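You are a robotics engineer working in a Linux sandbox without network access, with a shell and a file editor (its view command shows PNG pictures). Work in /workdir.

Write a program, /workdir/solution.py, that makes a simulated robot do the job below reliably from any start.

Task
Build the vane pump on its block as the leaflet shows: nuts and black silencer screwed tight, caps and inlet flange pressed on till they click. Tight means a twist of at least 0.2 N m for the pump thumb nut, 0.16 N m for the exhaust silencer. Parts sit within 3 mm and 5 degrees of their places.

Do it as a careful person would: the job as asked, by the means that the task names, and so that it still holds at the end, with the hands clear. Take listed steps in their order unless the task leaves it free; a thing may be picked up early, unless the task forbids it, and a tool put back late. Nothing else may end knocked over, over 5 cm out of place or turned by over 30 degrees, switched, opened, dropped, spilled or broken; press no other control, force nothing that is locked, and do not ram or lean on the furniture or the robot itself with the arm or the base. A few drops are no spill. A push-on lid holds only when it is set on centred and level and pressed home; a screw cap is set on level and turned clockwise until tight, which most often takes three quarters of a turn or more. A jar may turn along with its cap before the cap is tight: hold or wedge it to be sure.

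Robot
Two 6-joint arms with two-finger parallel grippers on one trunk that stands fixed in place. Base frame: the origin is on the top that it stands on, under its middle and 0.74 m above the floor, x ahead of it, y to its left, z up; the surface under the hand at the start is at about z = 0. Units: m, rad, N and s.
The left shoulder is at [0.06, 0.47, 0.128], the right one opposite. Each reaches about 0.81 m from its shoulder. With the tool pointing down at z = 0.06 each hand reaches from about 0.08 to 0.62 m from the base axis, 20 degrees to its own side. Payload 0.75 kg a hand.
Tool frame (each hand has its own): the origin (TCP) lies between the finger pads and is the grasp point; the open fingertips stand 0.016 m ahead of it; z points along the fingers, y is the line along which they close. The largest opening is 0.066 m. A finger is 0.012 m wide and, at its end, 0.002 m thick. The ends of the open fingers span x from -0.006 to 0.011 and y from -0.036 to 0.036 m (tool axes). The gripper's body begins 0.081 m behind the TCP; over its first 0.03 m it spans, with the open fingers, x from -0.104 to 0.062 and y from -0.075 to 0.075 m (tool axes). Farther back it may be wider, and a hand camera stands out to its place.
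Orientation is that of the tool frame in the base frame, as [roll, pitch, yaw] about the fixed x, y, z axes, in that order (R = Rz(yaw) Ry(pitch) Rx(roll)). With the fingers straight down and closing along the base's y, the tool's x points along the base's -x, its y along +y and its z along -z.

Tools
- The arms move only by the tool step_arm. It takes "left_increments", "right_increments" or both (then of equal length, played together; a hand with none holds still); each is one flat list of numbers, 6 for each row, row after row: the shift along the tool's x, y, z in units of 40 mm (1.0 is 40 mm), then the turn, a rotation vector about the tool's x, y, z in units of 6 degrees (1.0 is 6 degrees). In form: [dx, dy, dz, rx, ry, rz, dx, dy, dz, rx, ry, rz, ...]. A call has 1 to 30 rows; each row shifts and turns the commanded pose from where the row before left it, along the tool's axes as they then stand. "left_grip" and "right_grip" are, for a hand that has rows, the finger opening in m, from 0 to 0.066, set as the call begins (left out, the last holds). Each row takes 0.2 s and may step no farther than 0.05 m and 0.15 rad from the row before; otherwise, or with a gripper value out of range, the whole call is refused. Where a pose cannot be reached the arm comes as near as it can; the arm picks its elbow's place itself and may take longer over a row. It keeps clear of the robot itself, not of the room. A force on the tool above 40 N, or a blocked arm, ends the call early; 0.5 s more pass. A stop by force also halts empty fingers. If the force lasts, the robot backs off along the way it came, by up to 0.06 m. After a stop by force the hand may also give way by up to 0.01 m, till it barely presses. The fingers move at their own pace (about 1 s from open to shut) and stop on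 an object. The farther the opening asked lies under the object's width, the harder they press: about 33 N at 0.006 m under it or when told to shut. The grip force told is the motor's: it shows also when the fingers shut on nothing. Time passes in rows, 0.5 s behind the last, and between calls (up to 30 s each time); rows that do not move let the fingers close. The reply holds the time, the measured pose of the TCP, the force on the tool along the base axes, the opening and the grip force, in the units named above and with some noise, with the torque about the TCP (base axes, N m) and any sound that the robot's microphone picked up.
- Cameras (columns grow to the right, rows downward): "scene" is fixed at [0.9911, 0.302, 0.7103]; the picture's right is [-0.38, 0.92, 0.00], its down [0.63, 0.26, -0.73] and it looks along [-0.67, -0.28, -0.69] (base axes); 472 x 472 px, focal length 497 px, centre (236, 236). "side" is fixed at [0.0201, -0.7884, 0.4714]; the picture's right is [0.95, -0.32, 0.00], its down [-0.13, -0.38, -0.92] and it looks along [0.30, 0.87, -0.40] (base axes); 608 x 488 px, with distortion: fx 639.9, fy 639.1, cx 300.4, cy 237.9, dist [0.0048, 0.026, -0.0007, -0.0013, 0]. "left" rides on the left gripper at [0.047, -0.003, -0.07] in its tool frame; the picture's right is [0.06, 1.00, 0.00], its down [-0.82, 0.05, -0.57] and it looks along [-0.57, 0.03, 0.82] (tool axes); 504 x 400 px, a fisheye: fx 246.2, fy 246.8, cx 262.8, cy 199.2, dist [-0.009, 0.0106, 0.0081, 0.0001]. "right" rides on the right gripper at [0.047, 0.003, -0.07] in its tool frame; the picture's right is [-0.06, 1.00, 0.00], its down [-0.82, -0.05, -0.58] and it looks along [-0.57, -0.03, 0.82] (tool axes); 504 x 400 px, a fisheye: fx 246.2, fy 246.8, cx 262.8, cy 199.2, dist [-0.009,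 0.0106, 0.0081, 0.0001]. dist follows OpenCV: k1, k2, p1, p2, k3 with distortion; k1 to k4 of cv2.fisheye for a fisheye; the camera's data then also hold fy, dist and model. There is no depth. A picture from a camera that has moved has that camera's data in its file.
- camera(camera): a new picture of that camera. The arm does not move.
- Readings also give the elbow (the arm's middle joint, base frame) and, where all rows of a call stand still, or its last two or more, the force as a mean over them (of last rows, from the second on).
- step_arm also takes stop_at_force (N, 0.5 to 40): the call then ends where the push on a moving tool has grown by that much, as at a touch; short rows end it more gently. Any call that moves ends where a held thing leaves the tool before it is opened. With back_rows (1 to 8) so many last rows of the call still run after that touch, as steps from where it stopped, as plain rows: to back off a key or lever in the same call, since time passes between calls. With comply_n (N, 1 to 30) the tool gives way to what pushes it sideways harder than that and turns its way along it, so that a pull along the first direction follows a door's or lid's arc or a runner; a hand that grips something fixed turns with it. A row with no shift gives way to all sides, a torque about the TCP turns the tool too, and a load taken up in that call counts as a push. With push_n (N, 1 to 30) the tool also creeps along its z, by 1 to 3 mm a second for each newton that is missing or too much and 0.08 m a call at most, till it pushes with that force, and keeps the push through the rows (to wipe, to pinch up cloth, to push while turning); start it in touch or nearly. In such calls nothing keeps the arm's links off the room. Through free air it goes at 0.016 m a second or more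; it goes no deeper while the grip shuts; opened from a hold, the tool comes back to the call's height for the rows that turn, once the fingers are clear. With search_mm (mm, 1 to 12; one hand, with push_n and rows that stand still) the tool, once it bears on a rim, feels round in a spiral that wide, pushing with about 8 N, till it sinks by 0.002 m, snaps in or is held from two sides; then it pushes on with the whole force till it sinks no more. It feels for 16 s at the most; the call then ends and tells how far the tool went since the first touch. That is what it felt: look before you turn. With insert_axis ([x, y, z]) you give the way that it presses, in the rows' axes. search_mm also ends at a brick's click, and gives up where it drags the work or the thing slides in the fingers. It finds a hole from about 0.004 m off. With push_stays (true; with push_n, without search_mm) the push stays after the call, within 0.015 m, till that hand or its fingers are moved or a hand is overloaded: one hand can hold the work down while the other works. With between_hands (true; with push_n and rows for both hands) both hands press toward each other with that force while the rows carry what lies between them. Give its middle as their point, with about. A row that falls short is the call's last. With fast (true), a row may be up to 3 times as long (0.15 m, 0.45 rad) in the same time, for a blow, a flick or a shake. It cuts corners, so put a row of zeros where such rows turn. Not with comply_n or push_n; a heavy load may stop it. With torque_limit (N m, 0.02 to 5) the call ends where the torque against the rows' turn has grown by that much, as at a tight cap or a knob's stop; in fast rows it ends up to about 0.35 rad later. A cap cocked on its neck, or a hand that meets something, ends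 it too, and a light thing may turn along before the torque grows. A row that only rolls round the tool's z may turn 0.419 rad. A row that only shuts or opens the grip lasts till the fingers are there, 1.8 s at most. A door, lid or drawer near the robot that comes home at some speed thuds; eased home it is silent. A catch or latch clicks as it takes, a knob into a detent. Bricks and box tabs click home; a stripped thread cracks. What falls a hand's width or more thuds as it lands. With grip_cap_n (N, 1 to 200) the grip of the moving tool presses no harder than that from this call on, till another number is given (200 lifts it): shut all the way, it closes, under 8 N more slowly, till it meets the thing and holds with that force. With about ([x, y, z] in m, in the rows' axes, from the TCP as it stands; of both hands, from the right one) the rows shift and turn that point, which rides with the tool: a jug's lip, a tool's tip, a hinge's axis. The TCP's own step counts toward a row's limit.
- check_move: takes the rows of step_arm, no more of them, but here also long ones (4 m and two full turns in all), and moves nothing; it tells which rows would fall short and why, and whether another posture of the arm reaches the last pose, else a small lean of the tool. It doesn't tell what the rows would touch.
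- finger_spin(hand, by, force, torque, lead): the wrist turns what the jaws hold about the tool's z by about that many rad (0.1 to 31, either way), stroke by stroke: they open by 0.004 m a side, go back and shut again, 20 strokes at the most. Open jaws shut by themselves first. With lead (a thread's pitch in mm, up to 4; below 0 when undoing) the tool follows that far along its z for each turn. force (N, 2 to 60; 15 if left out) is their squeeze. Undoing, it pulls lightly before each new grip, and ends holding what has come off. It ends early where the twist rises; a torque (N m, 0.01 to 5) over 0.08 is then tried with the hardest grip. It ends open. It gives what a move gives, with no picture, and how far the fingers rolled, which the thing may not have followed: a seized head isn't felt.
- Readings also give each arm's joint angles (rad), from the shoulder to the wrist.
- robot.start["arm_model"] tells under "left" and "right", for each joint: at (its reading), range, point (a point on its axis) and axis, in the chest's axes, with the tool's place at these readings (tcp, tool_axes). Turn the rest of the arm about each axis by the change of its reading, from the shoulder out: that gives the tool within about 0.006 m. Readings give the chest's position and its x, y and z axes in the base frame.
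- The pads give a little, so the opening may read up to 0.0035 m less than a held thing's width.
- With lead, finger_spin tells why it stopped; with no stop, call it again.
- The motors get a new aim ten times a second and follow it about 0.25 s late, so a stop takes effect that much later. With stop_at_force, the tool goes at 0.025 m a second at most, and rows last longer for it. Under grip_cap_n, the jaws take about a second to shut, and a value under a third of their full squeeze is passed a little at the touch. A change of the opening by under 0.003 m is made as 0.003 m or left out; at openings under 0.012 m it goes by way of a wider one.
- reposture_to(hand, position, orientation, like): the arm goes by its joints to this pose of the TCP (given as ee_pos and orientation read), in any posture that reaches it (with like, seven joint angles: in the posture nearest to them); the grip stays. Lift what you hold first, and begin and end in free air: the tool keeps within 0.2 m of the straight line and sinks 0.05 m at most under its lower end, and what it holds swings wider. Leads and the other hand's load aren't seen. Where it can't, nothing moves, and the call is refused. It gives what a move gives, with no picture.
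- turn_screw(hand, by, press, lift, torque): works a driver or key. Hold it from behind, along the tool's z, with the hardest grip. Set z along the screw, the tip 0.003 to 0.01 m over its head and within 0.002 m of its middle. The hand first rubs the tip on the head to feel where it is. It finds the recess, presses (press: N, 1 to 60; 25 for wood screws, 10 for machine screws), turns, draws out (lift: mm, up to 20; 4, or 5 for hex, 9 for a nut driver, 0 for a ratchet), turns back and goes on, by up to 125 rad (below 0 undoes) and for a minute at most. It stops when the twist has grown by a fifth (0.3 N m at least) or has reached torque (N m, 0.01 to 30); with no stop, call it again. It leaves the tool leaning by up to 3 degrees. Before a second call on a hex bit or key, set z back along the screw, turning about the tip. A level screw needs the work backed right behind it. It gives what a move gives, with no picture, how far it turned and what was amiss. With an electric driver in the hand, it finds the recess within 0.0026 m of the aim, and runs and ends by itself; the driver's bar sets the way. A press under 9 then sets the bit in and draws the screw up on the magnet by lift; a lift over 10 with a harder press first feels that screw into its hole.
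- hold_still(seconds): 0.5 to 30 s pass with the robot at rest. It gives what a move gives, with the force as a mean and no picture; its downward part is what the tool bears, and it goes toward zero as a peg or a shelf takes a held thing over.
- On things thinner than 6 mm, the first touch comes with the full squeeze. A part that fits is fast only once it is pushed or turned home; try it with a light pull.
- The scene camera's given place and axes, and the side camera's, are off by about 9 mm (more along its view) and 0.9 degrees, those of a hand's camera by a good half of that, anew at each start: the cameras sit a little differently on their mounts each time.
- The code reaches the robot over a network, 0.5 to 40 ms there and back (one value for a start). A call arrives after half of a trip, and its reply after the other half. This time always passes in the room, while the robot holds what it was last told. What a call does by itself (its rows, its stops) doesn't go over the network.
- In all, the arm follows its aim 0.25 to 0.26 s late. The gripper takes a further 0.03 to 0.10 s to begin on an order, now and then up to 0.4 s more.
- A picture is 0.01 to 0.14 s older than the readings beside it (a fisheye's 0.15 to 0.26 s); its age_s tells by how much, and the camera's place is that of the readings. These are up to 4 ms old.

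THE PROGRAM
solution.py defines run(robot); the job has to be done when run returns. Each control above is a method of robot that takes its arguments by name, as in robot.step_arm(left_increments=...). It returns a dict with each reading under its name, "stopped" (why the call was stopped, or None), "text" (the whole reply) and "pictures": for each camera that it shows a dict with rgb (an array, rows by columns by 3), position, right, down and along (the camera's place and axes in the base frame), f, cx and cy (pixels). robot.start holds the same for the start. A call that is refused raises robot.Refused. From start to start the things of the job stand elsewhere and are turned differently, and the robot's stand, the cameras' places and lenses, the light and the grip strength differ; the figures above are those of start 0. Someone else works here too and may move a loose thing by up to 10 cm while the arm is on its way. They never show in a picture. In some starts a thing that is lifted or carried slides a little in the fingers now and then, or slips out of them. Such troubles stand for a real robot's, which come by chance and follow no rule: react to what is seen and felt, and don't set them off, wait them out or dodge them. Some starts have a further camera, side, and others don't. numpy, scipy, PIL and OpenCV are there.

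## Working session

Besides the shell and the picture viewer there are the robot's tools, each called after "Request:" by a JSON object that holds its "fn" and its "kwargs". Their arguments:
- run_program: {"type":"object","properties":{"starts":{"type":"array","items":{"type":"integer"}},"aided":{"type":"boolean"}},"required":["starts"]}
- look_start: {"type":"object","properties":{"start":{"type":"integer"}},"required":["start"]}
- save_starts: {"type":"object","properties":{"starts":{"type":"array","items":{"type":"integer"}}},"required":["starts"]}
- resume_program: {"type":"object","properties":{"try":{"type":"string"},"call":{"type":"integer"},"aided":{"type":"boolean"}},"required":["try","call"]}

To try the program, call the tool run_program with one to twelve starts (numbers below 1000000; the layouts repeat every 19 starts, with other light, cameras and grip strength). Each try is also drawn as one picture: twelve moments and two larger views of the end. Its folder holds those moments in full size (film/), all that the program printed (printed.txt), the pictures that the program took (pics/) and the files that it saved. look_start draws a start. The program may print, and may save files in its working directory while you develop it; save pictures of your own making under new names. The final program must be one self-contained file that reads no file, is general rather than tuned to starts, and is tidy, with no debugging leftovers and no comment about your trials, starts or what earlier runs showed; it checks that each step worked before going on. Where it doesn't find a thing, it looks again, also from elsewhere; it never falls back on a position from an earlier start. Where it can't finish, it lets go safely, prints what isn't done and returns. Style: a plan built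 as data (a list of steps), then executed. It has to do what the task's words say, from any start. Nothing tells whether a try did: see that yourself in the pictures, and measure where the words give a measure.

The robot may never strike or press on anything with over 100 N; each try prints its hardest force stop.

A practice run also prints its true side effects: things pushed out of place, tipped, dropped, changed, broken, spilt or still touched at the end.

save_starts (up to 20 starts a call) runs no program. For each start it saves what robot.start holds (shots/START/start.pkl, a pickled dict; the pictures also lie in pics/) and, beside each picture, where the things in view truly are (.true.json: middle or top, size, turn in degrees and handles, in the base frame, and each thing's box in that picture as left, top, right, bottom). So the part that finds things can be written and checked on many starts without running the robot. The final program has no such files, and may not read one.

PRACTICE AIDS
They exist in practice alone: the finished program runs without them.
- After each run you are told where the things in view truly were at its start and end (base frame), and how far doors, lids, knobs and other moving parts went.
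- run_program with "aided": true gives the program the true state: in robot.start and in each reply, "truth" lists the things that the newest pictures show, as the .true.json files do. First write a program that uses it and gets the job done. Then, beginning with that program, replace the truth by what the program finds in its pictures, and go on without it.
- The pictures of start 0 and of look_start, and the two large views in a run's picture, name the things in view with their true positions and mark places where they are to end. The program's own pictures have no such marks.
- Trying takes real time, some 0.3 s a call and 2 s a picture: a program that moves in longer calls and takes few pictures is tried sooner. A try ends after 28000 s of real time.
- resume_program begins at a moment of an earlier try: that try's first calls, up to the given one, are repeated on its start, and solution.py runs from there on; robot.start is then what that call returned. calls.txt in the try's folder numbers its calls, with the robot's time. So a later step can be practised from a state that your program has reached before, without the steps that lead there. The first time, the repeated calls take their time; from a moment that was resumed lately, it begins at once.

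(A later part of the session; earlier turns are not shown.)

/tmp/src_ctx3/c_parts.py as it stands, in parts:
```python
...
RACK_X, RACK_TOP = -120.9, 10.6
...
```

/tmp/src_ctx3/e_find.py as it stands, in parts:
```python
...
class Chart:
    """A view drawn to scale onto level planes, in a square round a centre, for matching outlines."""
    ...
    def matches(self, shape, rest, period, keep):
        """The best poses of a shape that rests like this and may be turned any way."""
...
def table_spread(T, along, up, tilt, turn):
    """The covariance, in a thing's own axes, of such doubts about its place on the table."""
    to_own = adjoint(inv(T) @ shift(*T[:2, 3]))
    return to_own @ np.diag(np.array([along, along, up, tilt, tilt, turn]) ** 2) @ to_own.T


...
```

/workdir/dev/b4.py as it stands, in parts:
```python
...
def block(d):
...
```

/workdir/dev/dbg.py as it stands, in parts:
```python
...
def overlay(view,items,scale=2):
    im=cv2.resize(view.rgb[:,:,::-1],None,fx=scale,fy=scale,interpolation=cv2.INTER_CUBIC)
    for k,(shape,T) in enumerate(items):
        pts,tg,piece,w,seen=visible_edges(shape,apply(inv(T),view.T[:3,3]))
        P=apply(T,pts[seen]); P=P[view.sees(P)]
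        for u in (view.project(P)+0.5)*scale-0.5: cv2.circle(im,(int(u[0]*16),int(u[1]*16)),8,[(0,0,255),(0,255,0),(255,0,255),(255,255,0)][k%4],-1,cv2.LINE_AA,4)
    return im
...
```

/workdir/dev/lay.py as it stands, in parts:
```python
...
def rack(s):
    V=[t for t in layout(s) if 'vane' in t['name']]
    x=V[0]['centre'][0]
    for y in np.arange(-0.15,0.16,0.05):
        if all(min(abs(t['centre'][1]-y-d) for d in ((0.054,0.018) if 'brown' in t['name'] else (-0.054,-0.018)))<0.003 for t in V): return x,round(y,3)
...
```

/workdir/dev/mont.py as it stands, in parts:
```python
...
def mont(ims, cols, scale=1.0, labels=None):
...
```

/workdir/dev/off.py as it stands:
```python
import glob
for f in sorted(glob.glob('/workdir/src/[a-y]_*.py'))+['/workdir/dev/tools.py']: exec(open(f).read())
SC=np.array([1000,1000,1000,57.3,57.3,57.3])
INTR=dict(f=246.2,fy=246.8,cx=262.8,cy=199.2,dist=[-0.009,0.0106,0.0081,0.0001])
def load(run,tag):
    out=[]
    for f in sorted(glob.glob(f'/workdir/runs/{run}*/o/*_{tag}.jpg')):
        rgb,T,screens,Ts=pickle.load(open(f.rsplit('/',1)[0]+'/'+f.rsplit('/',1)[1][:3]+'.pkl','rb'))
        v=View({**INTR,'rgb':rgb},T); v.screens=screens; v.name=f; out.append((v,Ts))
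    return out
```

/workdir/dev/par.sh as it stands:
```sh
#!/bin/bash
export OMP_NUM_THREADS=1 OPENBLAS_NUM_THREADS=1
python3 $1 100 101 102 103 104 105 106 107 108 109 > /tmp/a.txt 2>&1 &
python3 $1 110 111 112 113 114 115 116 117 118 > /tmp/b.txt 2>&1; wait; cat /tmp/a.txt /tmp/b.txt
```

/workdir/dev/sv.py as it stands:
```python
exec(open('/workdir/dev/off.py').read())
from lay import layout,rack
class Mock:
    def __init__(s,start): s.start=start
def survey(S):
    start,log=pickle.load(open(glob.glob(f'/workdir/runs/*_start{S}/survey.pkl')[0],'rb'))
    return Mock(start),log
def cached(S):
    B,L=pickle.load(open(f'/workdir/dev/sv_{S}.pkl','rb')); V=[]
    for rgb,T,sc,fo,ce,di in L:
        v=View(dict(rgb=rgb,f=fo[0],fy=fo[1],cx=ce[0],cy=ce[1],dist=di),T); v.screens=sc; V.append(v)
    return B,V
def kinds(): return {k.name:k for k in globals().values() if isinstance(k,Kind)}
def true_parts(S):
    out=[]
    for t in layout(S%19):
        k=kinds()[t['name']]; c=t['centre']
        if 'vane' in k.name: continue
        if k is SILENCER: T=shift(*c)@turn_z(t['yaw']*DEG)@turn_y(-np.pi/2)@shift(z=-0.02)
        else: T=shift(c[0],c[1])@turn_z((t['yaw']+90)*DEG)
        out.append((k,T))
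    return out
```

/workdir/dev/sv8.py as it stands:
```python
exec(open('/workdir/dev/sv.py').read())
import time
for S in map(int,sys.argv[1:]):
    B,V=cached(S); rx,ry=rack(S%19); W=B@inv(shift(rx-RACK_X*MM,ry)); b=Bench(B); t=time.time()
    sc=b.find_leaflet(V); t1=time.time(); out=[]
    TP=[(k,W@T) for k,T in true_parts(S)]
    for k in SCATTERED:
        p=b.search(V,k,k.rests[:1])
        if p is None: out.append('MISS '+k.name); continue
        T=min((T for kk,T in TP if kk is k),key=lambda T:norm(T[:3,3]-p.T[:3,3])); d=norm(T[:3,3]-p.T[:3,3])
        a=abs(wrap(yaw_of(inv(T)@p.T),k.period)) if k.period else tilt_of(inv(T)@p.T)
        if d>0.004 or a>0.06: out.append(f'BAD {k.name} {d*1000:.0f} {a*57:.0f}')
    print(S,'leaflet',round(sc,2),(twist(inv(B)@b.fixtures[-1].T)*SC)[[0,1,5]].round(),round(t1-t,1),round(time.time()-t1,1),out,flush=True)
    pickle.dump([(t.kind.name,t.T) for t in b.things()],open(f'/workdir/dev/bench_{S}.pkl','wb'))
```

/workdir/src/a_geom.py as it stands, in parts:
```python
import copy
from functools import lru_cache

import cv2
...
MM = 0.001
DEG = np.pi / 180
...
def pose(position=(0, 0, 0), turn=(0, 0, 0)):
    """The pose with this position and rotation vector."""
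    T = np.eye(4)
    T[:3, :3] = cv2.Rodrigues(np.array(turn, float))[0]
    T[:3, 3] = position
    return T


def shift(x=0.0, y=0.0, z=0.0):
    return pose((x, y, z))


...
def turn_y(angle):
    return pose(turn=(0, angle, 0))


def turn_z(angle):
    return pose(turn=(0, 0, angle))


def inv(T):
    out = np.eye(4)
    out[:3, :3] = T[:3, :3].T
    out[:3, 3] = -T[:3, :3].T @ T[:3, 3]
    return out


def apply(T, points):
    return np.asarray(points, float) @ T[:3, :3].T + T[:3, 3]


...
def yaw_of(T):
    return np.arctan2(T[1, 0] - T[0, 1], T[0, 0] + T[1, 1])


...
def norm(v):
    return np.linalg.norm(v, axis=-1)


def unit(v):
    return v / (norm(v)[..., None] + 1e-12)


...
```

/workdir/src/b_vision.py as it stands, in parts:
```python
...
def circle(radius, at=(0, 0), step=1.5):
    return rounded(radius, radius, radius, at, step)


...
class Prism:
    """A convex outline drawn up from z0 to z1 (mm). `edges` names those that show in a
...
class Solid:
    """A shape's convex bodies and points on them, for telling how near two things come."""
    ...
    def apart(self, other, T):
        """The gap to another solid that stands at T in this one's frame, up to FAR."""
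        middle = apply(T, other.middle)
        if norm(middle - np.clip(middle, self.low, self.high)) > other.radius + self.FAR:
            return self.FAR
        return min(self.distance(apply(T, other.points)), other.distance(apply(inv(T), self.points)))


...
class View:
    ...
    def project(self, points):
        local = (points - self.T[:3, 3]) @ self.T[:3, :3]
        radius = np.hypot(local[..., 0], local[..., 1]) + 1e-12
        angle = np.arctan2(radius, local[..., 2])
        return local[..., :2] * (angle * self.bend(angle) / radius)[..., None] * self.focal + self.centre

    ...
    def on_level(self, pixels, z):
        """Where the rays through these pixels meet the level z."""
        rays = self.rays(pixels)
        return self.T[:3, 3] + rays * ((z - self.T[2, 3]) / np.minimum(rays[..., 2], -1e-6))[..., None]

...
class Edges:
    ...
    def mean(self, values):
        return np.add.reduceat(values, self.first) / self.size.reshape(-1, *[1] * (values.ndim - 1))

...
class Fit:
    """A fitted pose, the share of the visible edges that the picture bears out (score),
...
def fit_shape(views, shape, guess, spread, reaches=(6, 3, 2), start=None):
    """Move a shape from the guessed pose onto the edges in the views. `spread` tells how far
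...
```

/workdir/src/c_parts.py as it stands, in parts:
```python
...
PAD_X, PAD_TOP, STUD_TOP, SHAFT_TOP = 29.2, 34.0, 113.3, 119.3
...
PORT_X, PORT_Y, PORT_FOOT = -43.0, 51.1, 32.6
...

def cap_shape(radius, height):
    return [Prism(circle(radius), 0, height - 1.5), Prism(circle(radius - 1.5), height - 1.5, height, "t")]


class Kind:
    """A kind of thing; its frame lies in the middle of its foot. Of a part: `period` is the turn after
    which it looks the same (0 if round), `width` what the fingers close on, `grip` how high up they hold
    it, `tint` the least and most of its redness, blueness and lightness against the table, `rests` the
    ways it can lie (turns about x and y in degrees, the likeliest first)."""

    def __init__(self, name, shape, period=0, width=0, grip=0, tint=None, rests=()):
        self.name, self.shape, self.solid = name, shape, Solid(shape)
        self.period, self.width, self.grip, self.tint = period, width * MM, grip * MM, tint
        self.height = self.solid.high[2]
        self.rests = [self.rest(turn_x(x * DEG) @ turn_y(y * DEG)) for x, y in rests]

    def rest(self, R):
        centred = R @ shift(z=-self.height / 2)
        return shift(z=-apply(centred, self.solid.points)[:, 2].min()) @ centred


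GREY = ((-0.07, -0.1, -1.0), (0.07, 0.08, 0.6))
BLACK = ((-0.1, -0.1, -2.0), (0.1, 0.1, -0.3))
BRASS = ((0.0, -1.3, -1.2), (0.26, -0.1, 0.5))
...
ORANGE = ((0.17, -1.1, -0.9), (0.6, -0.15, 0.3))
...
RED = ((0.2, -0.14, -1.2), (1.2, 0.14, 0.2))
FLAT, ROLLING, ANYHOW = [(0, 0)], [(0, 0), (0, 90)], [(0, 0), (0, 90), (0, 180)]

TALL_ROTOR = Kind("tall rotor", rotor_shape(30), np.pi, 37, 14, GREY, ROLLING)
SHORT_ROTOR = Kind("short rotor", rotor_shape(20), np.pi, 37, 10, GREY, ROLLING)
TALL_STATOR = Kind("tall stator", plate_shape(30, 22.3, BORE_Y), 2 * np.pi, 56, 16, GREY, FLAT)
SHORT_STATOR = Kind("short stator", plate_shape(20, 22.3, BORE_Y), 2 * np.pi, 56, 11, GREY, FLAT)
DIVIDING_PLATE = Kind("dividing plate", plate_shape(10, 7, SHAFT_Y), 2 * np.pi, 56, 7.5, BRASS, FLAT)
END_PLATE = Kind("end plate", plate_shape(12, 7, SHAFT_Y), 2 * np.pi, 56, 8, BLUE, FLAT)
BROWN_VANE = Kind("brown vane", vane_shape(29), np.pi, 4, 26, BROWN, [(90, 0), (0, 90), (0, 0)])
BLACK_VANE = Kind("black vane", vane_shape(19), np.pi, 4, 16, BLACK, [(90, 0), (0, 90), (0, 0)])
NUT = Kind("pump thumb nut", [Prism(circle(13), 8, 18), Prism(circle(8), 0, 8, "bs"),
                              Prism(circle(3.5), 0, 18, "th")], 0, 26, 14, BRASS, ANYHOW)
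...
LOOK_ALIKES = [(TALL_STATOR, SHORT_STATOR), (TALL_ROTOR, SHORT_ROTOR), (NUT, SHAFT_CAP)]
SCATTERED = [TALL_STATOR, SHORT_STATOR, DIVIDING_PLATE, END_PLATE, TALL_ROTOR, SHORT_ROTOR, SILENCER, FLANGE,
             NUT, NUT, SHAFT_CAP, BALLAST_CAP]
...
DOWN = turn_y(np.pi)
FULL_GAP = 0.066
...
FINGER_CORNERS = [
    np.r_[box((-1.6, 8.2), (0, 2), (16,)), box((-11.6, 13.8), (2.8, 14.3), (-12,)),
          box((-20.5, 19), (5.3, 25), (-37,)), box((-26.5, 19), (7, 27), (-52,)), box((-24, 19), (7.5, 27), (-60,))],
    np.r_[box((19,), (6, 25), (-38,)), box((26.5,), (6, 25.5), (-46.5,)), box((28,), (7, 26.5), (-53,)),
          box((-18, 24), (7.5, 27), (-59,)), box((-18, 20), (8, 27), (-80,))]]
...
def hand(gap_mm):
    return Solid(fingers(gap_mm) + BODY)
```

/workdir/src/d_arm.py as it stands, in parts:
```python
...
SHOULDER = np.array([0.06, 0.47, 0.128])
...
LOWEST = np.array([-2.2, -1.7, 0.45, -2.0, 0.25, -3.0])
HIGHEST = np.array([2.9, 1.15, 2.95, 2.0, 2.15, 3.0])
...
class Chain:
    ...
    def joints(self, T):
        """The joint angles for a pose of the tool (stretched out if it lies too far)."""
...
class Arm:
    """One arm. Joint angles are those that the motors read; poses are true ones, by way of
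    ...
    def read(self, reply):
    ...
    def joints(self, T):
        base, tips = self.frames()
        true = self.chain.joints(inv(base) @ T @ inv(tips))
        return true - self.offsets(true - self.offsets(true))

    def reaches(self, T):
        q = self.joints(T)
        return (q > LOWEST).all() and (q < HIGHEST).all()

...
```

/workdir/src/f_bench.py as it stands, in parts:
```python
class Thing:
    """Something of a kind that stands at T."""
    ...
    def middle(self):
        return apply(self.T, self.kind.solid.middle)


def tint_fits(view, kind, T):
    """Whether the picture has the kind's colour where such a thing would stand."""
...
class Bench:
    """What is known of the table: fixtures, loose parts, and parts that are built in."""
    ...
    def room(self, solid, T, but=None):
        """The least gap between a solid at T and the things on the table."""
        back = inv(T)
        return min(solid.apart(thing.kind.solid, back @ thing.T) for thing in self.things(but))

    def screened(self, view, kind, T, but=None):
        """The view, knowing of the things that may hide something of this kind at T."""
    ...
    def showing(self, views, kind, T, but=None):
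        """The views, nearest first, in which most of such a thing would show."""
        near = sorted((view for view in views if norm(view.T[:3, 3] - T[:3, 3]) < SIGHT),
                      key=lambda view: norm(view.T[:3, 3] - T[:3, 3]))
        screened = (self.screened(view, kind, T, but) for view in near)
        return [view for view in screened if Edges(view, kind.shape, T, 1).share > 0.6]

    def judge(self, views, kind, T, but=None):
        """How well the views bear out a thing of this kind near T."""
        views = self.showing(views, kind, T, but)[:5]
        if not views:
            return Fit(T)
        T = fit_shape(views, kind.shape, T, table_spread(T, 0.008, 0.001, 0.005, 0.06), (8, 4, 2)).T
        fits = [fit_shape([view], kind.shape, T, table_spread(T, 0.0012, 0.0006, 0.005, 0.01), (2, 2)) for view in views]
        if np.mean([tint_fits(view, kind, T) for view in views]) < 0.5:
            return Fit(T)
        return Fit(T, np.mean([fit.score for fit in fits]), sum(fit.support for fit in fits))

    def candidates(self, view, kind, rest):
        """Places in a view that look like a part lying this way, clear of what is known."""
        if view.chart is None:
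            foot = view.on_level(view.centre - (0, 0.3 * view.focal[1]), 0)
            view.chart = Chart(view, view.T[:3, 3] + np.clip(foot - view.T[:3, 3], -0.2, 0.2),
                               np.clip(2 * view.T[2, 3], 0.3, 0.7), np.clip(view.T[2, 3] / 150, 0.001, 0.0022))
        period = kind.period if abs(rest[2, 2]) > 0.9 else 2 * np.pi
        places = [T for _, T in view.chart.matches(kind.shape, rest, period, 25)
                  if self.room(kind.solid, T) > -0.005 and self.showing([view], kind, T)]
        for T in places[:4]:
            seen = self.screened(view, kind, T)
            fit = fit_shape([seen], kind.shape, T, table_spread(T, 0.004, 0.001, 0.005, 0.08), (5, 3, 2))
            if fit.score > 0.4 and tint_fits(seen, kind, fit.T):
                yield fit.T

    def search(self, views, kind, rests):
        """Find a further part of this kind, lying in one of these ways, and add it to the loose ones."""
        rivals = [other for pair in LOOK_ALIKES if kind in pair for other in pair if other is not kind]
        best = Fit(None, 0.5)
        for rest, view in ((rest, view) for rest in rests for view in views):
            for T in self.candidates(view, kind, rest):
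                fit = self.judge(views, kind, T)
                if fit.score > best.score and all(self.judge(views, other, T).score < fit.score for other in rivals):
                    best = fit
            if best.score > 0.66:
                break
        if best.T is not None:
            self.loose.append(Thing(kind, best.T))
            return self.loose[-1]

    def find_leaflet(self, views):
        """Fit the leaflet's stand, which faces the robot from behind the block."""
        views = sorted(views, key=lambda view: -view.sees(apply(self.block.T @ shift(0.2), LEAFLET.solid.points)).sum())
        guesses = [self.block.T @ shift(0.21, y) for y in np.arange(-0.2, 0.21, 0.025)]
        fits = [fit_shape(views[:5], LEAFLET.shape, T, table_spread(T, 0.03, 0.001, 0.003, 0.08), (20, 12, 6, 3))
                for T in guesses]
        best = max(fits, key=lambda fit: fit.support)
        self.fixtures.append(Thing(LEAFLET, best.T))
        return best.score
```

```bash
cd /workdir; python3 - <<'E'
s=open('src/c_parts.py').read()
s=s.replace('''def cap_shape(radius, height):
    return [Prism(circle(radius), 0, height - 1.5), Prism(circle(radius - 1.5), height - 1.5, height, "t")]


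''','')
a=s.index('NUT = Kind'); b=s.index('SCATTERED')
s=s[:a]+'''NUT = Kind("pump thumb nut", [Prism(circle(12.7), 9, 18), Prism(circle(7), 0, 9, "bs"),
                              Prism(circle(3), 0, 18, "th")], 0, 26, 14, BRASS, ANYHOW)
SILENCER = Kind("exhaust silencer", [Prism(circle(15.8), 8.5, 37.5), Prism(circle(10.5), 0, 8.5, "bs"),
                                     Prism(circle(12.4), 37.5, 40, "t")], 0, 32, 24, BLACK,
                [(0, 90), (0, 0), (0, 180)])
SHAFT_CAP = Kind("shaft cap", [Prism(circle(10.4), 0, 17)], 0, 22, 10, ORANGE, ANYHOW)
BALLAST_CAP = Kind("ballast cap", [Prism(circle(9.4), 0, 18)], 0, 20, 11, RED, ANYHOW)
FLANGE = Kind("inlet flange", [Prism(circle(14.8), 28, 30), Prism(circle(10.2), 0, 28, "bs"),
                               Prism(circle(7), 0, 30, "th")], 0, 30, 28, GREY, [(0, 0), (0, 80.5), (0, 180)])
'''+s[b:]
open('src/c_parts.py','w').write(s)
s=open('src/f_bench.py').read()
a=s.index('    def judge'); b=s.index('    def find_leaflet')
s=s[:a]+'''    def judge(self, views, kind, T, but=None):
        """How well the views bear out a thing of this kind near T: its height, colour and edges."""
        views = self.showing(views, kind, T, but)[:8]
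        if not views:
            return Fit(T)
        free = fit_shape(views, kind.shape, T, table_spread(T, 0.01, 0.01, 0.005, 0.06), (8, 5, 3, 2)).T
        if abs(free[2, 3] - T[2, 3]) > 0.005 or np.mean([tint_fits(view, kind, free) for view in views[:4]]) < 0.5:
            return Fit(T)
        fits = [fit_shape([view], kind.shape, free, table_spread(free, 0.0012, 0.0006, 0.005, 0.01), (2, 2))
                for view in views[:5]]
        rested = fit_shape(views, kind.shape, T, table_spread(T, 0.01, 0.0005, 0.005, 0.06), (3, 2), free).T
        return Fit(rested, np.mean([fit.score for fit in fits]), sum(fit.support for fit in fits))

    def candidates(self, view, kind, rest):
        """Places in a view that look like a part lying this way, clear of what is known."""
        if view.chart is None:
            foot = view.on_level(view.centre - (0, 0.3 * view.focal[1]), 0)
            view.chart = Chart(view, view.T[:3, 3] + np.clip(foot - view.T[:3, 3], -0.2, 0.2),
                               np.clip(2 * view.T[2, 3], 0.3, 0.7), np.clip(view.T[2, 3] / 150, 0.001, 0.0022))
        upright = abs(rest[2, 2]) > 0.9
        turns = [0, 90, 180, 270] if not upright else [0, 180] if kind.period > np.pi else [0]
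        places = [T for _, T in view.chart.matches(kind.shape, rest, kind.period if upright else 2 * np.pi, 25)
                  if self.room(kind.solid, T) > -0.008 and self.showing([view], kind, T)]
        for place in places[:4]:
            seen = self.screened(view, kind, place)
            for T in (place @ inv(rest) @ turn_z(turn * DEG) @ rest for turn in turns):
                fit = fit_shape([seen], kind.shape, T, table_spread(T, 0.005, 0.001, 0.005, 0.15), (7, 4, 2))
                if fit.score > 0.4 and tint_fits(seen, kind, fit.T):
                    yield fit.T

    def search(self, views, kind, rests):
        """Find a further part of this kind, lying in one of these ways, and add it to the loose ones."""
        best = Fit(None, 0.5)
        for rest, view in ((rest, view) for rest in rests for view in views):
            fits = [self.judge(views, kind, T) for T in self.candidates(view, kind, rest)]
            best = max([best, *fits], key=lambda fit: fit.score)
            if best.score > 0.68:
                break
        if best.T is not None:
            self.loose.append(Thing(kind, best.T))
            self.loose[-1].score=best.score #DEV
            return self.loose[-1]

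'''+s[b:]
open('src/f_bench.py','w').write(s)
s=open('dev/sv8.py').read()
s=s.replace("round(time.time()-t1,1),out","round(time.time()-t1,1),out,np.round([p.score for p in b.loose[4:]],2)")
open('dev/sv8.py','w').write(s)
E
dev/par.sh dev/sv8.py | cut -d']' -f2-
```

```text
 0.6 16.3 [] [0.84 0.7  0.81 0.84 0.75 0.81 0.74 0.91 0.84 0.82 0.82 0.85]
 0.5 11.3 [] [0.73 0.81 0.81 0.85 0.76 0.8  0.75 0.69 0.78 0.86 0.83 0.72]
 0.5 18.5 [] [0.73 0.68 0.89 0.87 0.85 0.73 0.74 0.65 0.92 0.88 0.8  0.81]
 0.5 11.9 [] [0.82 0.76 0.86 0.86 0.89 0.86 0.77 0.79 0.83 0.82 0.84 0.82]
 0.5 27.3 [] [0.57 0.77 0.82 0.85 0.64 0.86 0.75 0.6  0.87 0.88 0.84 0.81]
 0.5 30.6 ['BAD exhaust silencer 28 90'] [0.82 0.69 0.84 0.87 0.8  0.86 0.68 0.88 0.84 0.87 0.84 0.84]
 0.5 17.9 [] [0.67 0.73 0.86 0.86 0.73 0.7  0.82 0.7  0.8  0.9  0.8  0.85]
 0.5 12.7 [] [0.69 0.69 0.84 0.81 0.69 0.74 0.71 0.65 0.77 0.88 0.83 0.74]
 0.6 25.6 [] [0.58 0.81 0.81 0.84 0.82 0.76 0.8  0.7  0.87 0.8  0.75 0.81]
 0.6 14.0 [] [0.85 0.81 0.8  0.76 0.76 0.81 0.76 0.69 0.87 0.82 0.83 0.79]
 0.5 15.6 [] [0.9  0.74 0.86 0.86 0.82 0.86 0.77 0.72 0.88 0.85 0.86 0.82]
 0.5 11.9 [] [0.72 0.74 0.83 0.79 0.86 0.79 0.73 0.75 0.86 0.82 0.85 0.85]
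 0.5 13.5 [] [0.73 0.69 0.81 0.86 0.68 0.74 0.71 0.72 0.8  0.89 0.8  0.76]
 0.5 15.2 [] [0.73 0.81 0.87 0.87 0.72 0.81 0.81 0.88 0.83 0.9  0.78 0.84]
 0.5 12.0 [] [0.88 0.85 0.89 0.88 0.89 0.76 0.8  0.9  0.88 0.9  0.85 0.83]
 0.5 12.0 [] [0.78 0.76 0.86 0.77 0.8  0.77 0.71 0.71 0.88 0.79 0.81 0.82]
 0.5 11.9 [] [0.8  0.69 0.84 0.78 0.79 0.82 0.77 0.73 0.88 0.87 0.86 0.81]
 0.5 20.0 [] [0.68 0.65 0.8  0.78 0.69 0.79 0.77 0.76 0.77 0.84 0.82 0.78]
 0.5 11.5 [] [0.87 0.75 0.82 0.81 0.79 0.82 0.74 0.73 0.83 0.88 0.84 0.76]
```

```bash
cd /workdir; cat > dev/sv11.py <<'E'
exec(open('/workdir/dev/sv.py').read())
S=105;K=kinds()
B,V=cached(S); b=Bench(B); L=[(K[n],T) for n,T in pickle.load(open(f'/workdir/dev/bench_{S}.pkl','rb'))]
rx,ry=rack(S%19); W=B@inv(shift(rx-RACK_X*MM,ry)); T=[W@T for k,T in true_parts(S) if k is SILENCER][0]; F=[T for k,T in L if k is SILENCER][0]
print(b.judge(V,SILENCER,T).score,b.judge(V,SILENCER,F).score)
ims=[]
for v in b.showing(V,SILENCER,T)[:6]:
    c=v.project(T[:3,3]).astype(int); cr=(max(c[0]-36,0),max(c[1]-36,0),c[0]+36,c[1]+36)
    ims.append(cv2.resize(overlay(v,[(SILENCER.shape,b.judge(V,SILENCER,T).T),(SILENCER.shape,F)],4,cr),(288,288)))
cv2.imwrite('v/a.png',mont(ims,6,1))
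E
OMP_NUM_THREADS=1 python3 dev/sv11.py
```

```text
0.49734718393719135 0.6738385877202645
```

View /workdir/v/a.png

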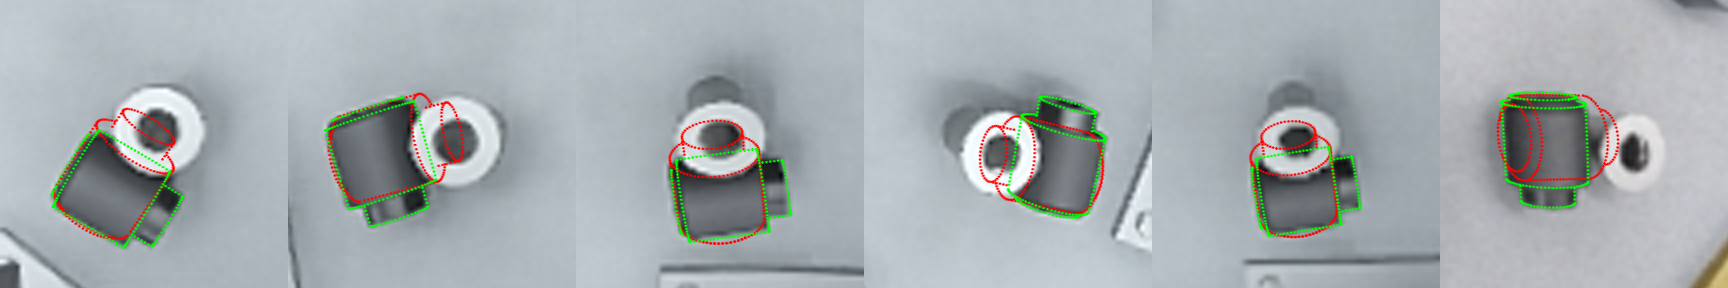

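```bash
cd /workdir; cat > src/g_route.py <<'E'


# ---------------------------------------------------------------- choosing grips and ways

CRUISE = 0.19
PAD = shift(0.0033, 0, 0.011)
Grasp = namedtuple("Grasp", "cost tool gap")
Leg = namedtuple("Leg", "arm take give target")


def lean(yaw, pitch=0):
    """The tool pointing down, turned by yaw and then tipped towards its camera (degrees)."""
    return turn_z(yaw * DEG) @ turn_y(-pitch * DEG) @ DOWN


def slant(tool):
    return np.arccos(np.clip(-tool[2, 2], -1, 1))


def raised(T, by):
    return shift(z=by) @ T


def at_height(T, z):
    return raised(T, z - T[2, 3])


def openings(kind):
    return [min(max(kind.width + spare, 0.013), FULL_GAP) for spare in (0.013, 0.008)]


@lru_cache(None)
def holds(kind):
    """The poses of the tool, in a part's frame, in which the fingers can hold it."""
    found = []
    tips = FINGER_CORNERS[0][:4] * MM
    for yaw in kind.sides:
        for pitch in np.r_[-4, 4, np.arange(-165, 166, 7.5)]:
            G = shift(z=kind.grip) @ lean(yaw, pitch) @ inv(PAD) @ shift(-kind.aside)
            G = raised(G, max(2.5 * MM - apply(G, tips)[:, 2].min(), 0))
            if hand(round(openings(kind)[1] / MM)).apart(kind.solid, inv(G)) > 0:
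                found.append(G)
    return found


def strain(arm, tool):
    """What a pose costs for slant, stretch and nearness to the joints' ends (inf if out of reach)."""
    q = arm.joints(tool)
    if (q < LOWEST).any() or (q > HIGHEST).any():
        return np.inf
    return (0.4 * (slant(tool) / (35 * DEG)) ** 2 + 3 * max(1 - q[2], 0) ** 2 + 0.1 * q[3] ** 2
            + 0.01 * q[5] ** 2 + 2 * max(abs(q[5]) - 2.5, 0) ** 2 + 3 * max(q[4] - 1.9, 0, 0.5 - q[4]) ** 2)


def in_reach(arm, tool):
    """The pose, tipped outward as little as is needed to reach it with a bent elbow."""
    outward = unit((tool[:3, 3] - arm.chain.shoulder) * [1, 1, 0])
    for angle in np.arange(0, 45, 2.5) * DEG:
        tipped = pose(tool[:3, 3], np.cross(outward, (0, 0, angle))) @ shift(*-tool[:3, 3]) @ tool
        if arm.joints(tipped)[2] > 0.7:
            return tipped
    return tool


class Router:
    """Chooses the arm, the grip and, where one grip won't do, stops on the table on a part's way."""
    LEG = 1.0

    def __init__(self, bench, arms):
        self.bench, self.arms = bench, arms

    def room(self, arm, tool, gap, but=None):
        """The least gap between the hand and anything else."""
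        solid = hand(round(gap / MM))
        return min(self.bench.room(solid, tool, but), 2 * apply(tool, solid.points)[:, 2].min())

    def grasp(self, arm, kind, tool, but):
        """The cost of coming straight down to this pose, and the opening to do it with."""
        above = [raised(tool, 0.02), in_reach(arm, raised(tool, 0.05)), in_reach(arm, at_height(tool, CRUISE))]
        if not all(arm.reaches(T) for T in above) or not arm.reaches(raised(tool, 0.025)):
            return Grasp(np.inf, tool, 0)
        best = Grasp(np.inf, tool, 0)
        for extra, gap in zip((0, 0.15), openings(kind)):
            room = self.room(arm, tool, gap, but)
            if room > MM:
                room = min(room, *(self.room(arm, T, gap, but) for T in above))
            if room > MM and extra + (2.5 * MM / room) ** 2 < best.cost:
                best = Grasp(extra + (2.5 * MM / room) ** 2, tool, gap)
            if best.cost < 0.3:
                break
        return best

    def options(self, kind, T, but=None, steepest=58):
        """For each arm and hold, the best grasp of a part at T."""
        spins = [turn_z(a) for a in np.arange(0, 6.28, kind.period or 15 * DEG)]
        found = {}
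        for index, G in enumerate(holds(kind)):
            tools = [tool for tool in (T @ spin @ G for spin in spins)
                     if abs(tool[2, 1]) < 0.1 and slant(tool) < steepest * DEG]
            for arm in self.arms:
                best = Grasp(6.0, None, 0)
                for cost, tool in sorted(((strain(arm, tool), tool) for tool in tools), key=lambda pair: pair[0]):
                    if cost + 0.05 > best.cost:
                        break
                    grasp = self.grasp(arm, kind, tool, but)
                    best = min(best, grasp._replace(cost=cost + grasp.cost), key=lambda grasp: grasp.cost)
                if best.tool is not None:
                    found[arm, index] = best
        return found

    def stops(self, part):
        """Poses for a part on free spots of the table, the handiest for both arms first."""
        kind, spots = part.kind, []
        probe = Solid([Prism(circle(kind.solid.radius / MM + 25, step=6), 0, 60)])
        grid = [(x, y) for x in np.arange(0.12, 0.5, 0.02) for y in np.arange(-0.4, 0.41, 0.02)]
        for spot in sorted(grid, key=lambda spot: np.hypot(spot[0] - SHOULDER[0], abs(spot[1]) + SHOULDER[1])):
            if (len(spots) < 8 and all(norm(np.subtract(spot, other)) > 0.09 for other in spots)
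                    and self.bench.room(probe, shift(*spot), part) > 0):
                spots.append(spot)
        rests = [kind.rest(np.eye(4))] + [rest for rest in kind.rests
                                          if abs(rest[2, 2]) < 0.9 and part.T[2, 2] < 0.9]
        return [shift(*spot) @ turn_z(yaw) @ rest for spot in spots for rest in rests
                for yaw in np.arange(0, (kind.period or 0.1) if rest[2, 2] > 0.9 else 6.28, 45 * DEG)]

    def leg(self, taking, giving, target):
        """The cheapest leg that joins these options, with its cost."""
        shared = [(self.LEG + taking[key].cost + giving[key].cost, Leg(key[0], taking[key], giving[key], target))
                  for key in taking if key in giving]
        return min(shared, key=lambda pair: pair[0], default=(np.inf, None))

    def route(self, part, target, steepest):
        """The legs that take a part to the target, to be held there at no more than this slant."""
        kind = part.kind
        start, goal = self.options(kind, part.T, part), self.options(kind, target, part, steepest)
        if not start or not goal:
            return None
        cost, last = self.leg(start, goal, target)
        best = (cost, [last] if last else None)
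        if cost < 2 * self.LEG + 1:
            return best[1]
        stops = [(T, self.options(kind, T, part)) for T in self.stops(part)]
        reached = [(0.0, [], start)]
        for _ in range(3):
            further = []
            for T, options in stops:
                ways = [(so_far, legs, *self.leg(taking, options, T)) for so_far, legs, taking in reached]
                so_far, legs, cost, leg = min(ways, key=lambda way: way[0] + way[2], default=(np.inf, 0, 0, 0))
                if so_far + cost + self.LEG < best[0]:
                    further.append((so_far + cost, legs + [leg], options))
                    rest, last = self.leg(options, goal, target)
                    if so_far + cost + rest < best[0]:
                        best = (so_far + cost + rest, legs + [leg, last])
            reached = further
        return best[1]

    def aside(self, part):
        """A neighbour that keeps the fingers from a part, and a leg that takes it elsewhere."""
        for other in sorted(self.bench.loose, key=lambda other: norm(other.middle() - part.middle()))[1:4]:
            self.bench.loose.remove(other)
            freed = self.options(part.kind, part.T, part)
            self.bench.loose.append(other)
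            taking = self.options(other.kind, other.T, other) if freed else {}
            legs = [self.leg(taking, self.options(other.kind, T, other), T)
                    for T in (self.stops(other) if taking else []) if norm(T[:3, 3] - part.T[:3, 3]) > 0.09]
            cost, leg = min(legs, key=lambda pair: pair[0], default=(np.inf, None))
            if leg:
                return other, leg
        return None, None
E
python3 - <<'E'
s=open('/workdir/src/a_geom.py').read()
s=s.replace('import copy\n','import copy\nfrom collections import namedtuple\n')
open('/workdir/src/a_geom.py','w').write(s)
s=open('/workdir/src/c_parts.py').read()
s=s.replace('''tint=None, rests=()):''','''tint=None, rests=(), sides=(0,), aside=0):''')
s=s.replace('''        self.height = self.solid.high[2]
''','''        self.sides, self.aside, self.height = sides, aside * MM, self.solid.high[2]
''')
s=s.replace('''ways it can lie (turns about x and y in degrees, the likeliest first)."""''','''ways it can lie (turns about x and y in degrees, the likeliest first), `sides` the yaws of the hand on
    it, `aside` how far the pads stand off its axis."""''')
s=s.replace('GREY, ROLLING)','GREY, ROLLING, (90, 60, 120))').replace(', FLAT)',', FLAT, (90, 270))')
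s=s.replace('[(90, 0), (0, 90), (0, 0)])','FALLEN, aside=1.5)')
s=s.replace('FLAT, ROLLING, ANYHOW = [(0, 0)], [(0, 0), (0, 90)], [(0, 0), (0, 90), (0, 180)]','FLAT, ROLLING, ANYHOW = [(0, 0)], [(0, 0), (0, 90)], [(0, 0), (0, 90), (0, 180)]\nFALLEN = [(90, 0), (0, 90), (0, 0)]')
open('/workdir/src/c_parts.py','w').write(s)
E
cat > dev/r1.py <<'E'
exec(open('/workdir/dev/sv.py').read())
import time
def at(x,y,z): return shift(x*MM,y*MM,z*MM)
STEPS=[(TALL_ROTOR,at(PAD_X,6,34),45),(TALL_STATOR,at(PAD_X,0,34),45),(BROWN_VANE,at(PAD_X+14.6,6,43),20),(BROWN_VANE,at(PAD_X-14.6,6,43),20),(DIVIDING_PLATE,at(PAD_X,0,64),45),
(SHORT_ROTOR,at(PAD_X,6,74),45),(SHORT_STATOR,at(PAD_X,0,74),45),(BLACK_VANE,at(PAD_X+14.6,6,83),20),(BLACK_VANE,at(PAD_X-14.6,6,83),20),(END_PLATE,at(PAD_X,0,94),45),
(NUT,at(PAD_X,42,106),8),(NUT,at(PAD_X,-42,106),8),(SILENCER,at(PORT_X,-PORT_Y,PORT_FOOT),8),(SHAFT_CAP,at(PAD_X,6,106),16),(BALLAST_CAP,at(PORT_X,0,PORT_FOOT),16),(FLANGE,at(PORT_X,PORT_Y,PORT_FOOT),16)]
def bench_of(S):
    K=kinds(); B,V=cached(S); L=[Thing(K[n],T) for n,T in pickle.load(open(f'/workdir/dev/bench_{S}.pkl','rb'))]
    b=Bench(B); b.fixtures=L[:5]; b.loose=L[5:]; return b
def show(l): return f"{l.arm.side[0]}{slant(l.take.tool)/DEG:.0f}/{slant(l.give.tool)/DEG:.0f}({l.take.cost:.1f},{l.give.cost:.1f})"
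if __name__=='__main__':
 for S in map(int,sys.argv[1:]):
    r,log=survey(S); arms=[Arm(r,s) for s in ('left','right')]; b=bench_of(S); R=Router(b,arms); out=[]; t=time.time()
    for k,place,st in STEPS:
        T=b.block.T@place; p=min((p for p in b.loose if p.kind is k),key=lambda p:norm(p.T[:3,3]-T[:3,3]))
        legs=R.route(p,T,st); pre=''
        if legs is None:
            o,l=R.aside(p)
            if o: o.T=l.target; pre='ASIDE '+o.kind.name; legs=R.route(p,T,st)
        if not legs or len(legs)>1 or pre or legs[0].take.cost+legs[0].give.cost>1.5: out.append(k.name.split()[0][:2]+k.name.split()[-1][:3]+':'+pre+('>'.join(map(show,legs)) if legs else 'NONE'))
        b.loose.remove(p); p.T=T@shift(z=-0.009*('vane' in k.name)); b.built.append(p)
    print(S%19,round(time.time()-t),' '.join(out),flush=True)
E
dev/par.sh dev/r1.py
```

```text
5 56 brvan:ASIDE brown vaneNONE brvan:ASIDE pump thumb nutNONE blvan:ASIDE black vaneNONE blvan:ASIDE ballast capNONE punut:r15/15(0.3,0.1)>r0/0(0.0,0.1) exsil:r37/52(0.6,1.0)>r0/0(0.0,0.0)
6 47 brvan:ASIDE brown vaneNONE brvan:ASIDE short statorNONE blvan:ASIDE black vaneNONE blvan:ASIDE pump thumb nutNONE punut:r0/0(0.0,0.0)>l0/0(0.0,0.1) exsil:l38/52(0.5,1.1)>r0/0(0.0,0.0)
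7 46 brvan:ASIDE brown vaneNONE brvan:ASIDE ballast capNONE blvan:ASIDE black vaneNONE blvan:ASIDE pump thumb nutNONE punut:r4/4(0.0,0.0)>l0/0(0.0,0.1) exsil:l0/0(0.0,0.0)>r45/45(0.8,0.7)>r0/0(0.0,0.0)
8 51 brvan:ASIDE brown vaneNONE brvan:ASIDE black vaneNONE blvan:ASIDE black vaneNONE blvan:ASIDE ballast capNONE punut:r23/23(0.5,0.2)>l0/0(0.0,0.1) exsil:l0/0(0.0,0.0)>r45/45(0.8,0.7)>r0/0(0.0,0.0) shcap:r0/0(0.1,0.1)>l0/0(0.1,0.3)
9 44 brvan:ASIDE brown vaneNONE brvan:ASIDE ballast capNONE blvan:ASIDE black vaneNONE blvan:ASIDE shaft capNONE exsil:r15/15(0.8,0.1)>r45/45(0.8,0.7)>r0/0(0.0,0.0)
10 45 brvan:ASIDE brown vaneNONE brvan:ASIDE short rotorNONE blvan:ASIDE black vaneNONE blvan:ASIDE inlet flangeNONE exsil:r45/45(0.8,0.7)>r0/0(0.0,0.0)
11 48 brvan:ASIDE brown vaneNONE brvan:ASIDE ballast capNONE blvan:ASIDE black vaneNONE blvan:ASIDE exhaust silencerNONE punut:l37/37(0.6,0.5)>r8/8(0.0,0.3) exsil:l37/52(0.7,1.0)>r4/4(0.0,0.0)
12 45 brvan:ASIDE brown vaneNONE brvan:ASIDE pump thumb nutNONE blvan:ASIDE black vaneNONE blvan:ASIDE pump thumb nutNONE punut:r0/0(0.0,0.0)>l0/0(0.0,0.1) exsil:l37/52(0.5,1.0)>r4/4(0.0,0.0)
13 46 brvan:ASIDE brown vaneNONE brvan:ASIDE ballast capNONE blvan:ASIDE black vaneNONE blvan:ASIDE pump thumb nutNONE exsil:r0/0(0.0,0.0)>r37/52(0.5,1.0)>r0/0(0.0,0.0)
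14 50 brvan:ASIDE brown vaneNONE brvan:ASIDE dividing plateNONE blvan:ASIDE black vaneNONE blvan:ASIDE end plateNONE exsil:r37/52(0.8,1.0)>r0/0(0.0,0.0)
15 36 brvan:ASIDE brown vaneNONE brvan:ASIDE black vaneNONE blvan:ASIDE black vaneNONE blvan:ASIDE exhaust silencerNONE exsil:l52/37(1.1,0.5)>r4/4(0.0,0.0)
16 47 brvan:ASIDE brown vaneNONE brvan:ASIDE exhaust silencerNONE blvan:ASIDE black vaneNONE blvan:ASIDE exhaust silencerNONE exsil:l0/0(0.0,0.0)>r45/45(0.8,0.7)>r0/0(0.0,0.0)
17 50 tarot:NONE brvan:ASIDE brown vaneNONE brvan:ASIDE black vaneNONE blvan:ASIDE ballast capNONE blvan:ASIDE pump thumb nutNONE exsil:r23/23(0.4,0.2)>l45/45(0.8,0.7)>l0/0(0.0,0.0) shcap:r15/15(0.2,0.2)>l0/0(0.1,0.3)
18 50 brvan:ASIDE brown vaneNONE brvan:ASIDE inlet flangeNONE blvan:ASIDE black vaneNONE blvan:ASIDE shaft capNONE exsil:l0/0(0.3,0.0)>l37/52(0.5,1.0)>r0/0(0.0,0.0)
0 54 brvan:ASIDE brown vaneNONE brvan:ASIDE inlet flangeNONE blvan:ASIDE black vaneNONE blvan:ASIDE inlet flangeNONE punut:r0/0(0.0,0.0)>l0/0(0.0,0.1) exsil:r23/23(0.7,0.2)>r37/52(0.5,1.0)>r0/0(0.0,0.0) shcap:r0/0(0.1,0.1)>l0/0(0.1,0.3) bacap:l30/30(0.4,0.4)>l8/8(0.1,0.3)
1 48 brvan:ASIDE brown vaneNONE brvan:ASIDE pump thumb nutNONE blvan:ASIDE black vaneNONE blvan:ASIDE shaft capNONE exsil:r8/8(0.0,0.0)>r37/52(0.5,1.0)>r0/0(0.0,0.0)
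2 61 tasta:l15/15(0.2,0.1)>l4/4(0.0,0.2) brvan:ASIDE brown vaneNONE brvan:ASIDE short rotorNONE blvan:ASIDE black vaneNONE blvan:ASIDE end plateNONE punut:r0/0(0.0,0.0)>l0/0(0.0,0.1) exsil:r45/45(0.8,0.7)>r0/0(0.0,0.0) shcap:r0/0(0.1,0.1)>l0/0(0.1,0.3)
3 47 brvan:ASIDE brown vaneNONE brvan:ASIDE black vaneNONE blvan:ASIDE end plateNONE blvan:ASIDE ballast capNONE exsil:l0/0(0.1,0.0)>l37/52(0.5,1.0)>r0/0(0.0,0.0)
4 55 brvan:ASIDE brown vaneNONE brvan:ASIDE short rotorNONE blvan:ASIDE black vaneNONE blvan:ASIDE pump thumb nutNONE punut:r0/0(0.0,0.0)>l0/0(0.0,0.1) exsil:l45/45(0.8,0.8)>l0/0(0.0,0.0) shcap:r0/0(0.1,0.1)>l0/0(0.1,0.3)
```

```bash
cd /workdir; cat > dev/r2.py <<'E'
__name__='x'; exec(open('/workdir/dev/r1.py').read())
S=112; r,log=survey(S); arms=[Arm(r,s) for s in ('left','right')]; b=bench_of(S); R=Router(b,arms)
p=b.loose[0]; print(len(holds(p.kind)),len(R.options(p.kind,p.T,p)))
b.built+=[Thing(TALL_ROTOR,b.block.T@at(PAD_X,6,34)),Thing(TALL_STATOR,b.block.T@at(PAD_X,0,34))]
T=b.block.T@at(PAD_X+14.6,6,43)
for z in (43,45,47):
  for off in (1.5,2.5,3.5):
    tool=b.block.T@at(PAD_X+14.6,6,z+26)@lean(0)@inv(PAD)@shift(-off*MM)
    print(z,off,[(t.kind.name,round(hand(13).apart(t.kind.solid,inv(tool)@t.T)*1000,1)) for t in [b.block]+b.built])
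p=[p for p in b.loose if p.kind is TALL_ROTOR][0]; b.built=[]; print(inv(b.block.T)@p.T[:,3],yaw_of(p.T)/DEG)
for yaw in range(0,360,30):
    row=[]
    for pitch in (-30,-15,0,15,30,45):
        tool=shift(*p.T[:2,3],0.014)@lean(yaw,pitch)@inv(PAD); s=min(strain(a,tool) for a in arms)
        row.append(f'{s:4.1f}/{min(R.room(arms[0],raised(tool,h),0.045,p) for h in (0,.02,.05))*1000:3.0f}')
    print(yaw,row)
E
python3 dev/r2.py
```

```text
47 24
43 1.5 [('block', np.float64(3.7)), ('tall rotor', np.float64(-0.0)), ('tall stator', np.float64(-0.0))]
43 2.5 [('block', np.float64(3.7)), ('tall rotor', np.float64(-0.0)), ('tall stator', np.float64(-0.0))]
43 3.5 [('block', np.float64(3.7)), ('tall rotor', np.float64(-0.0)), ('tall stator', np.float64(-0.0))]
45 1.5 [('block', np.float64(3.7)), ('tall rotor', np.float64(2.0)), ('tall stator', np.float64(2.0))]
45 2.5 [('block', np.float64(4.0)), ('tall rotor', np.float64(2.0)), ('tall stator', np.float64(2.0))]
45 3.5 [('block', np.float64(4.3)), ('tall rotor', np.float64(2.0)), ('tall stator', np.float64(2.0))]
47 1.5 [('block', np.float64(3.7)), ('tall rotor', np.float64(4.0)), ('tall stator', np.float64(4.0))]
47 2.5 [('block', np.float64(4.0)), ('tall rotor', np.float64(4.0)), ('tall stator', np.float64(4.0))]
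47 3.5 [('block', np.float64(4.3)), ('tall rotor', np.float64(4.0)), ('tall stator', np.float64(4.0))]
[ 0.097 -0.019 -0.     1.   ] 87.89357069597735
0 [' inf/ -2', ' inf/ 16', ' inf/  3', ' 0.1/  3', ' 0.3/-17', ' 0.8/-23']
30 [' inf/  1', ' inf/  9', ' inf/  4', ' 0.6/-14', ' 0.3/-23', ' 0.7/-23']
60 [' 0.4/  3', ' 0.4/  2', ' inf/-14', ' 0.8/-15', ' 0.3/-23', ' 0.8/-15']
90 [' 0.4/-15', ' 0.1/-16', ' 0.9/-16', ' inf/-15', ' 0.4/-11', ' 0.8/ -5']
120 [' 0.5/-23', ' 0.4/-17', ' 1.3/-12', ' inf/ -3', ' inf/  3', ' inf/ -4']
150 [' 0.4/-23', ' 0.3/-21', ' 1.1/-18', ' inf/  3', ' inf/  7', ' inf/ -9']
180 [' 0.4/-22', ' 0.1/-13', ' 0.9/-14', ' inf/  2', ' inf/ 14', ' inf/  7']
210 [' 0.4/-22', ' 0.5/-22', ' inf/-12', ' inf/  8', ' inf/  8', ' inf/  8']
240 [' 0.7/-23', ' 1.0/-14', ' inf/-15', ' 0.4/ -7', ' 0.4/  3', ' 0.8/  0']
270 [' 0.4/ -4', ' inf/-15', ' inf/-14', ' 0.1/-16', ' 0.3/-15', ' 0.8/-15']
300 [' inf/  3', ' inf/  2', ' inf/-12', ' 0.1/-12', ' 0.3/-23', ' 0.9/-19']
330 [' inf/  2', ' inf/  8', ' inf/  3', ' 0.1/-10', ' 0.3/-23', ' 0.9/-23']
```

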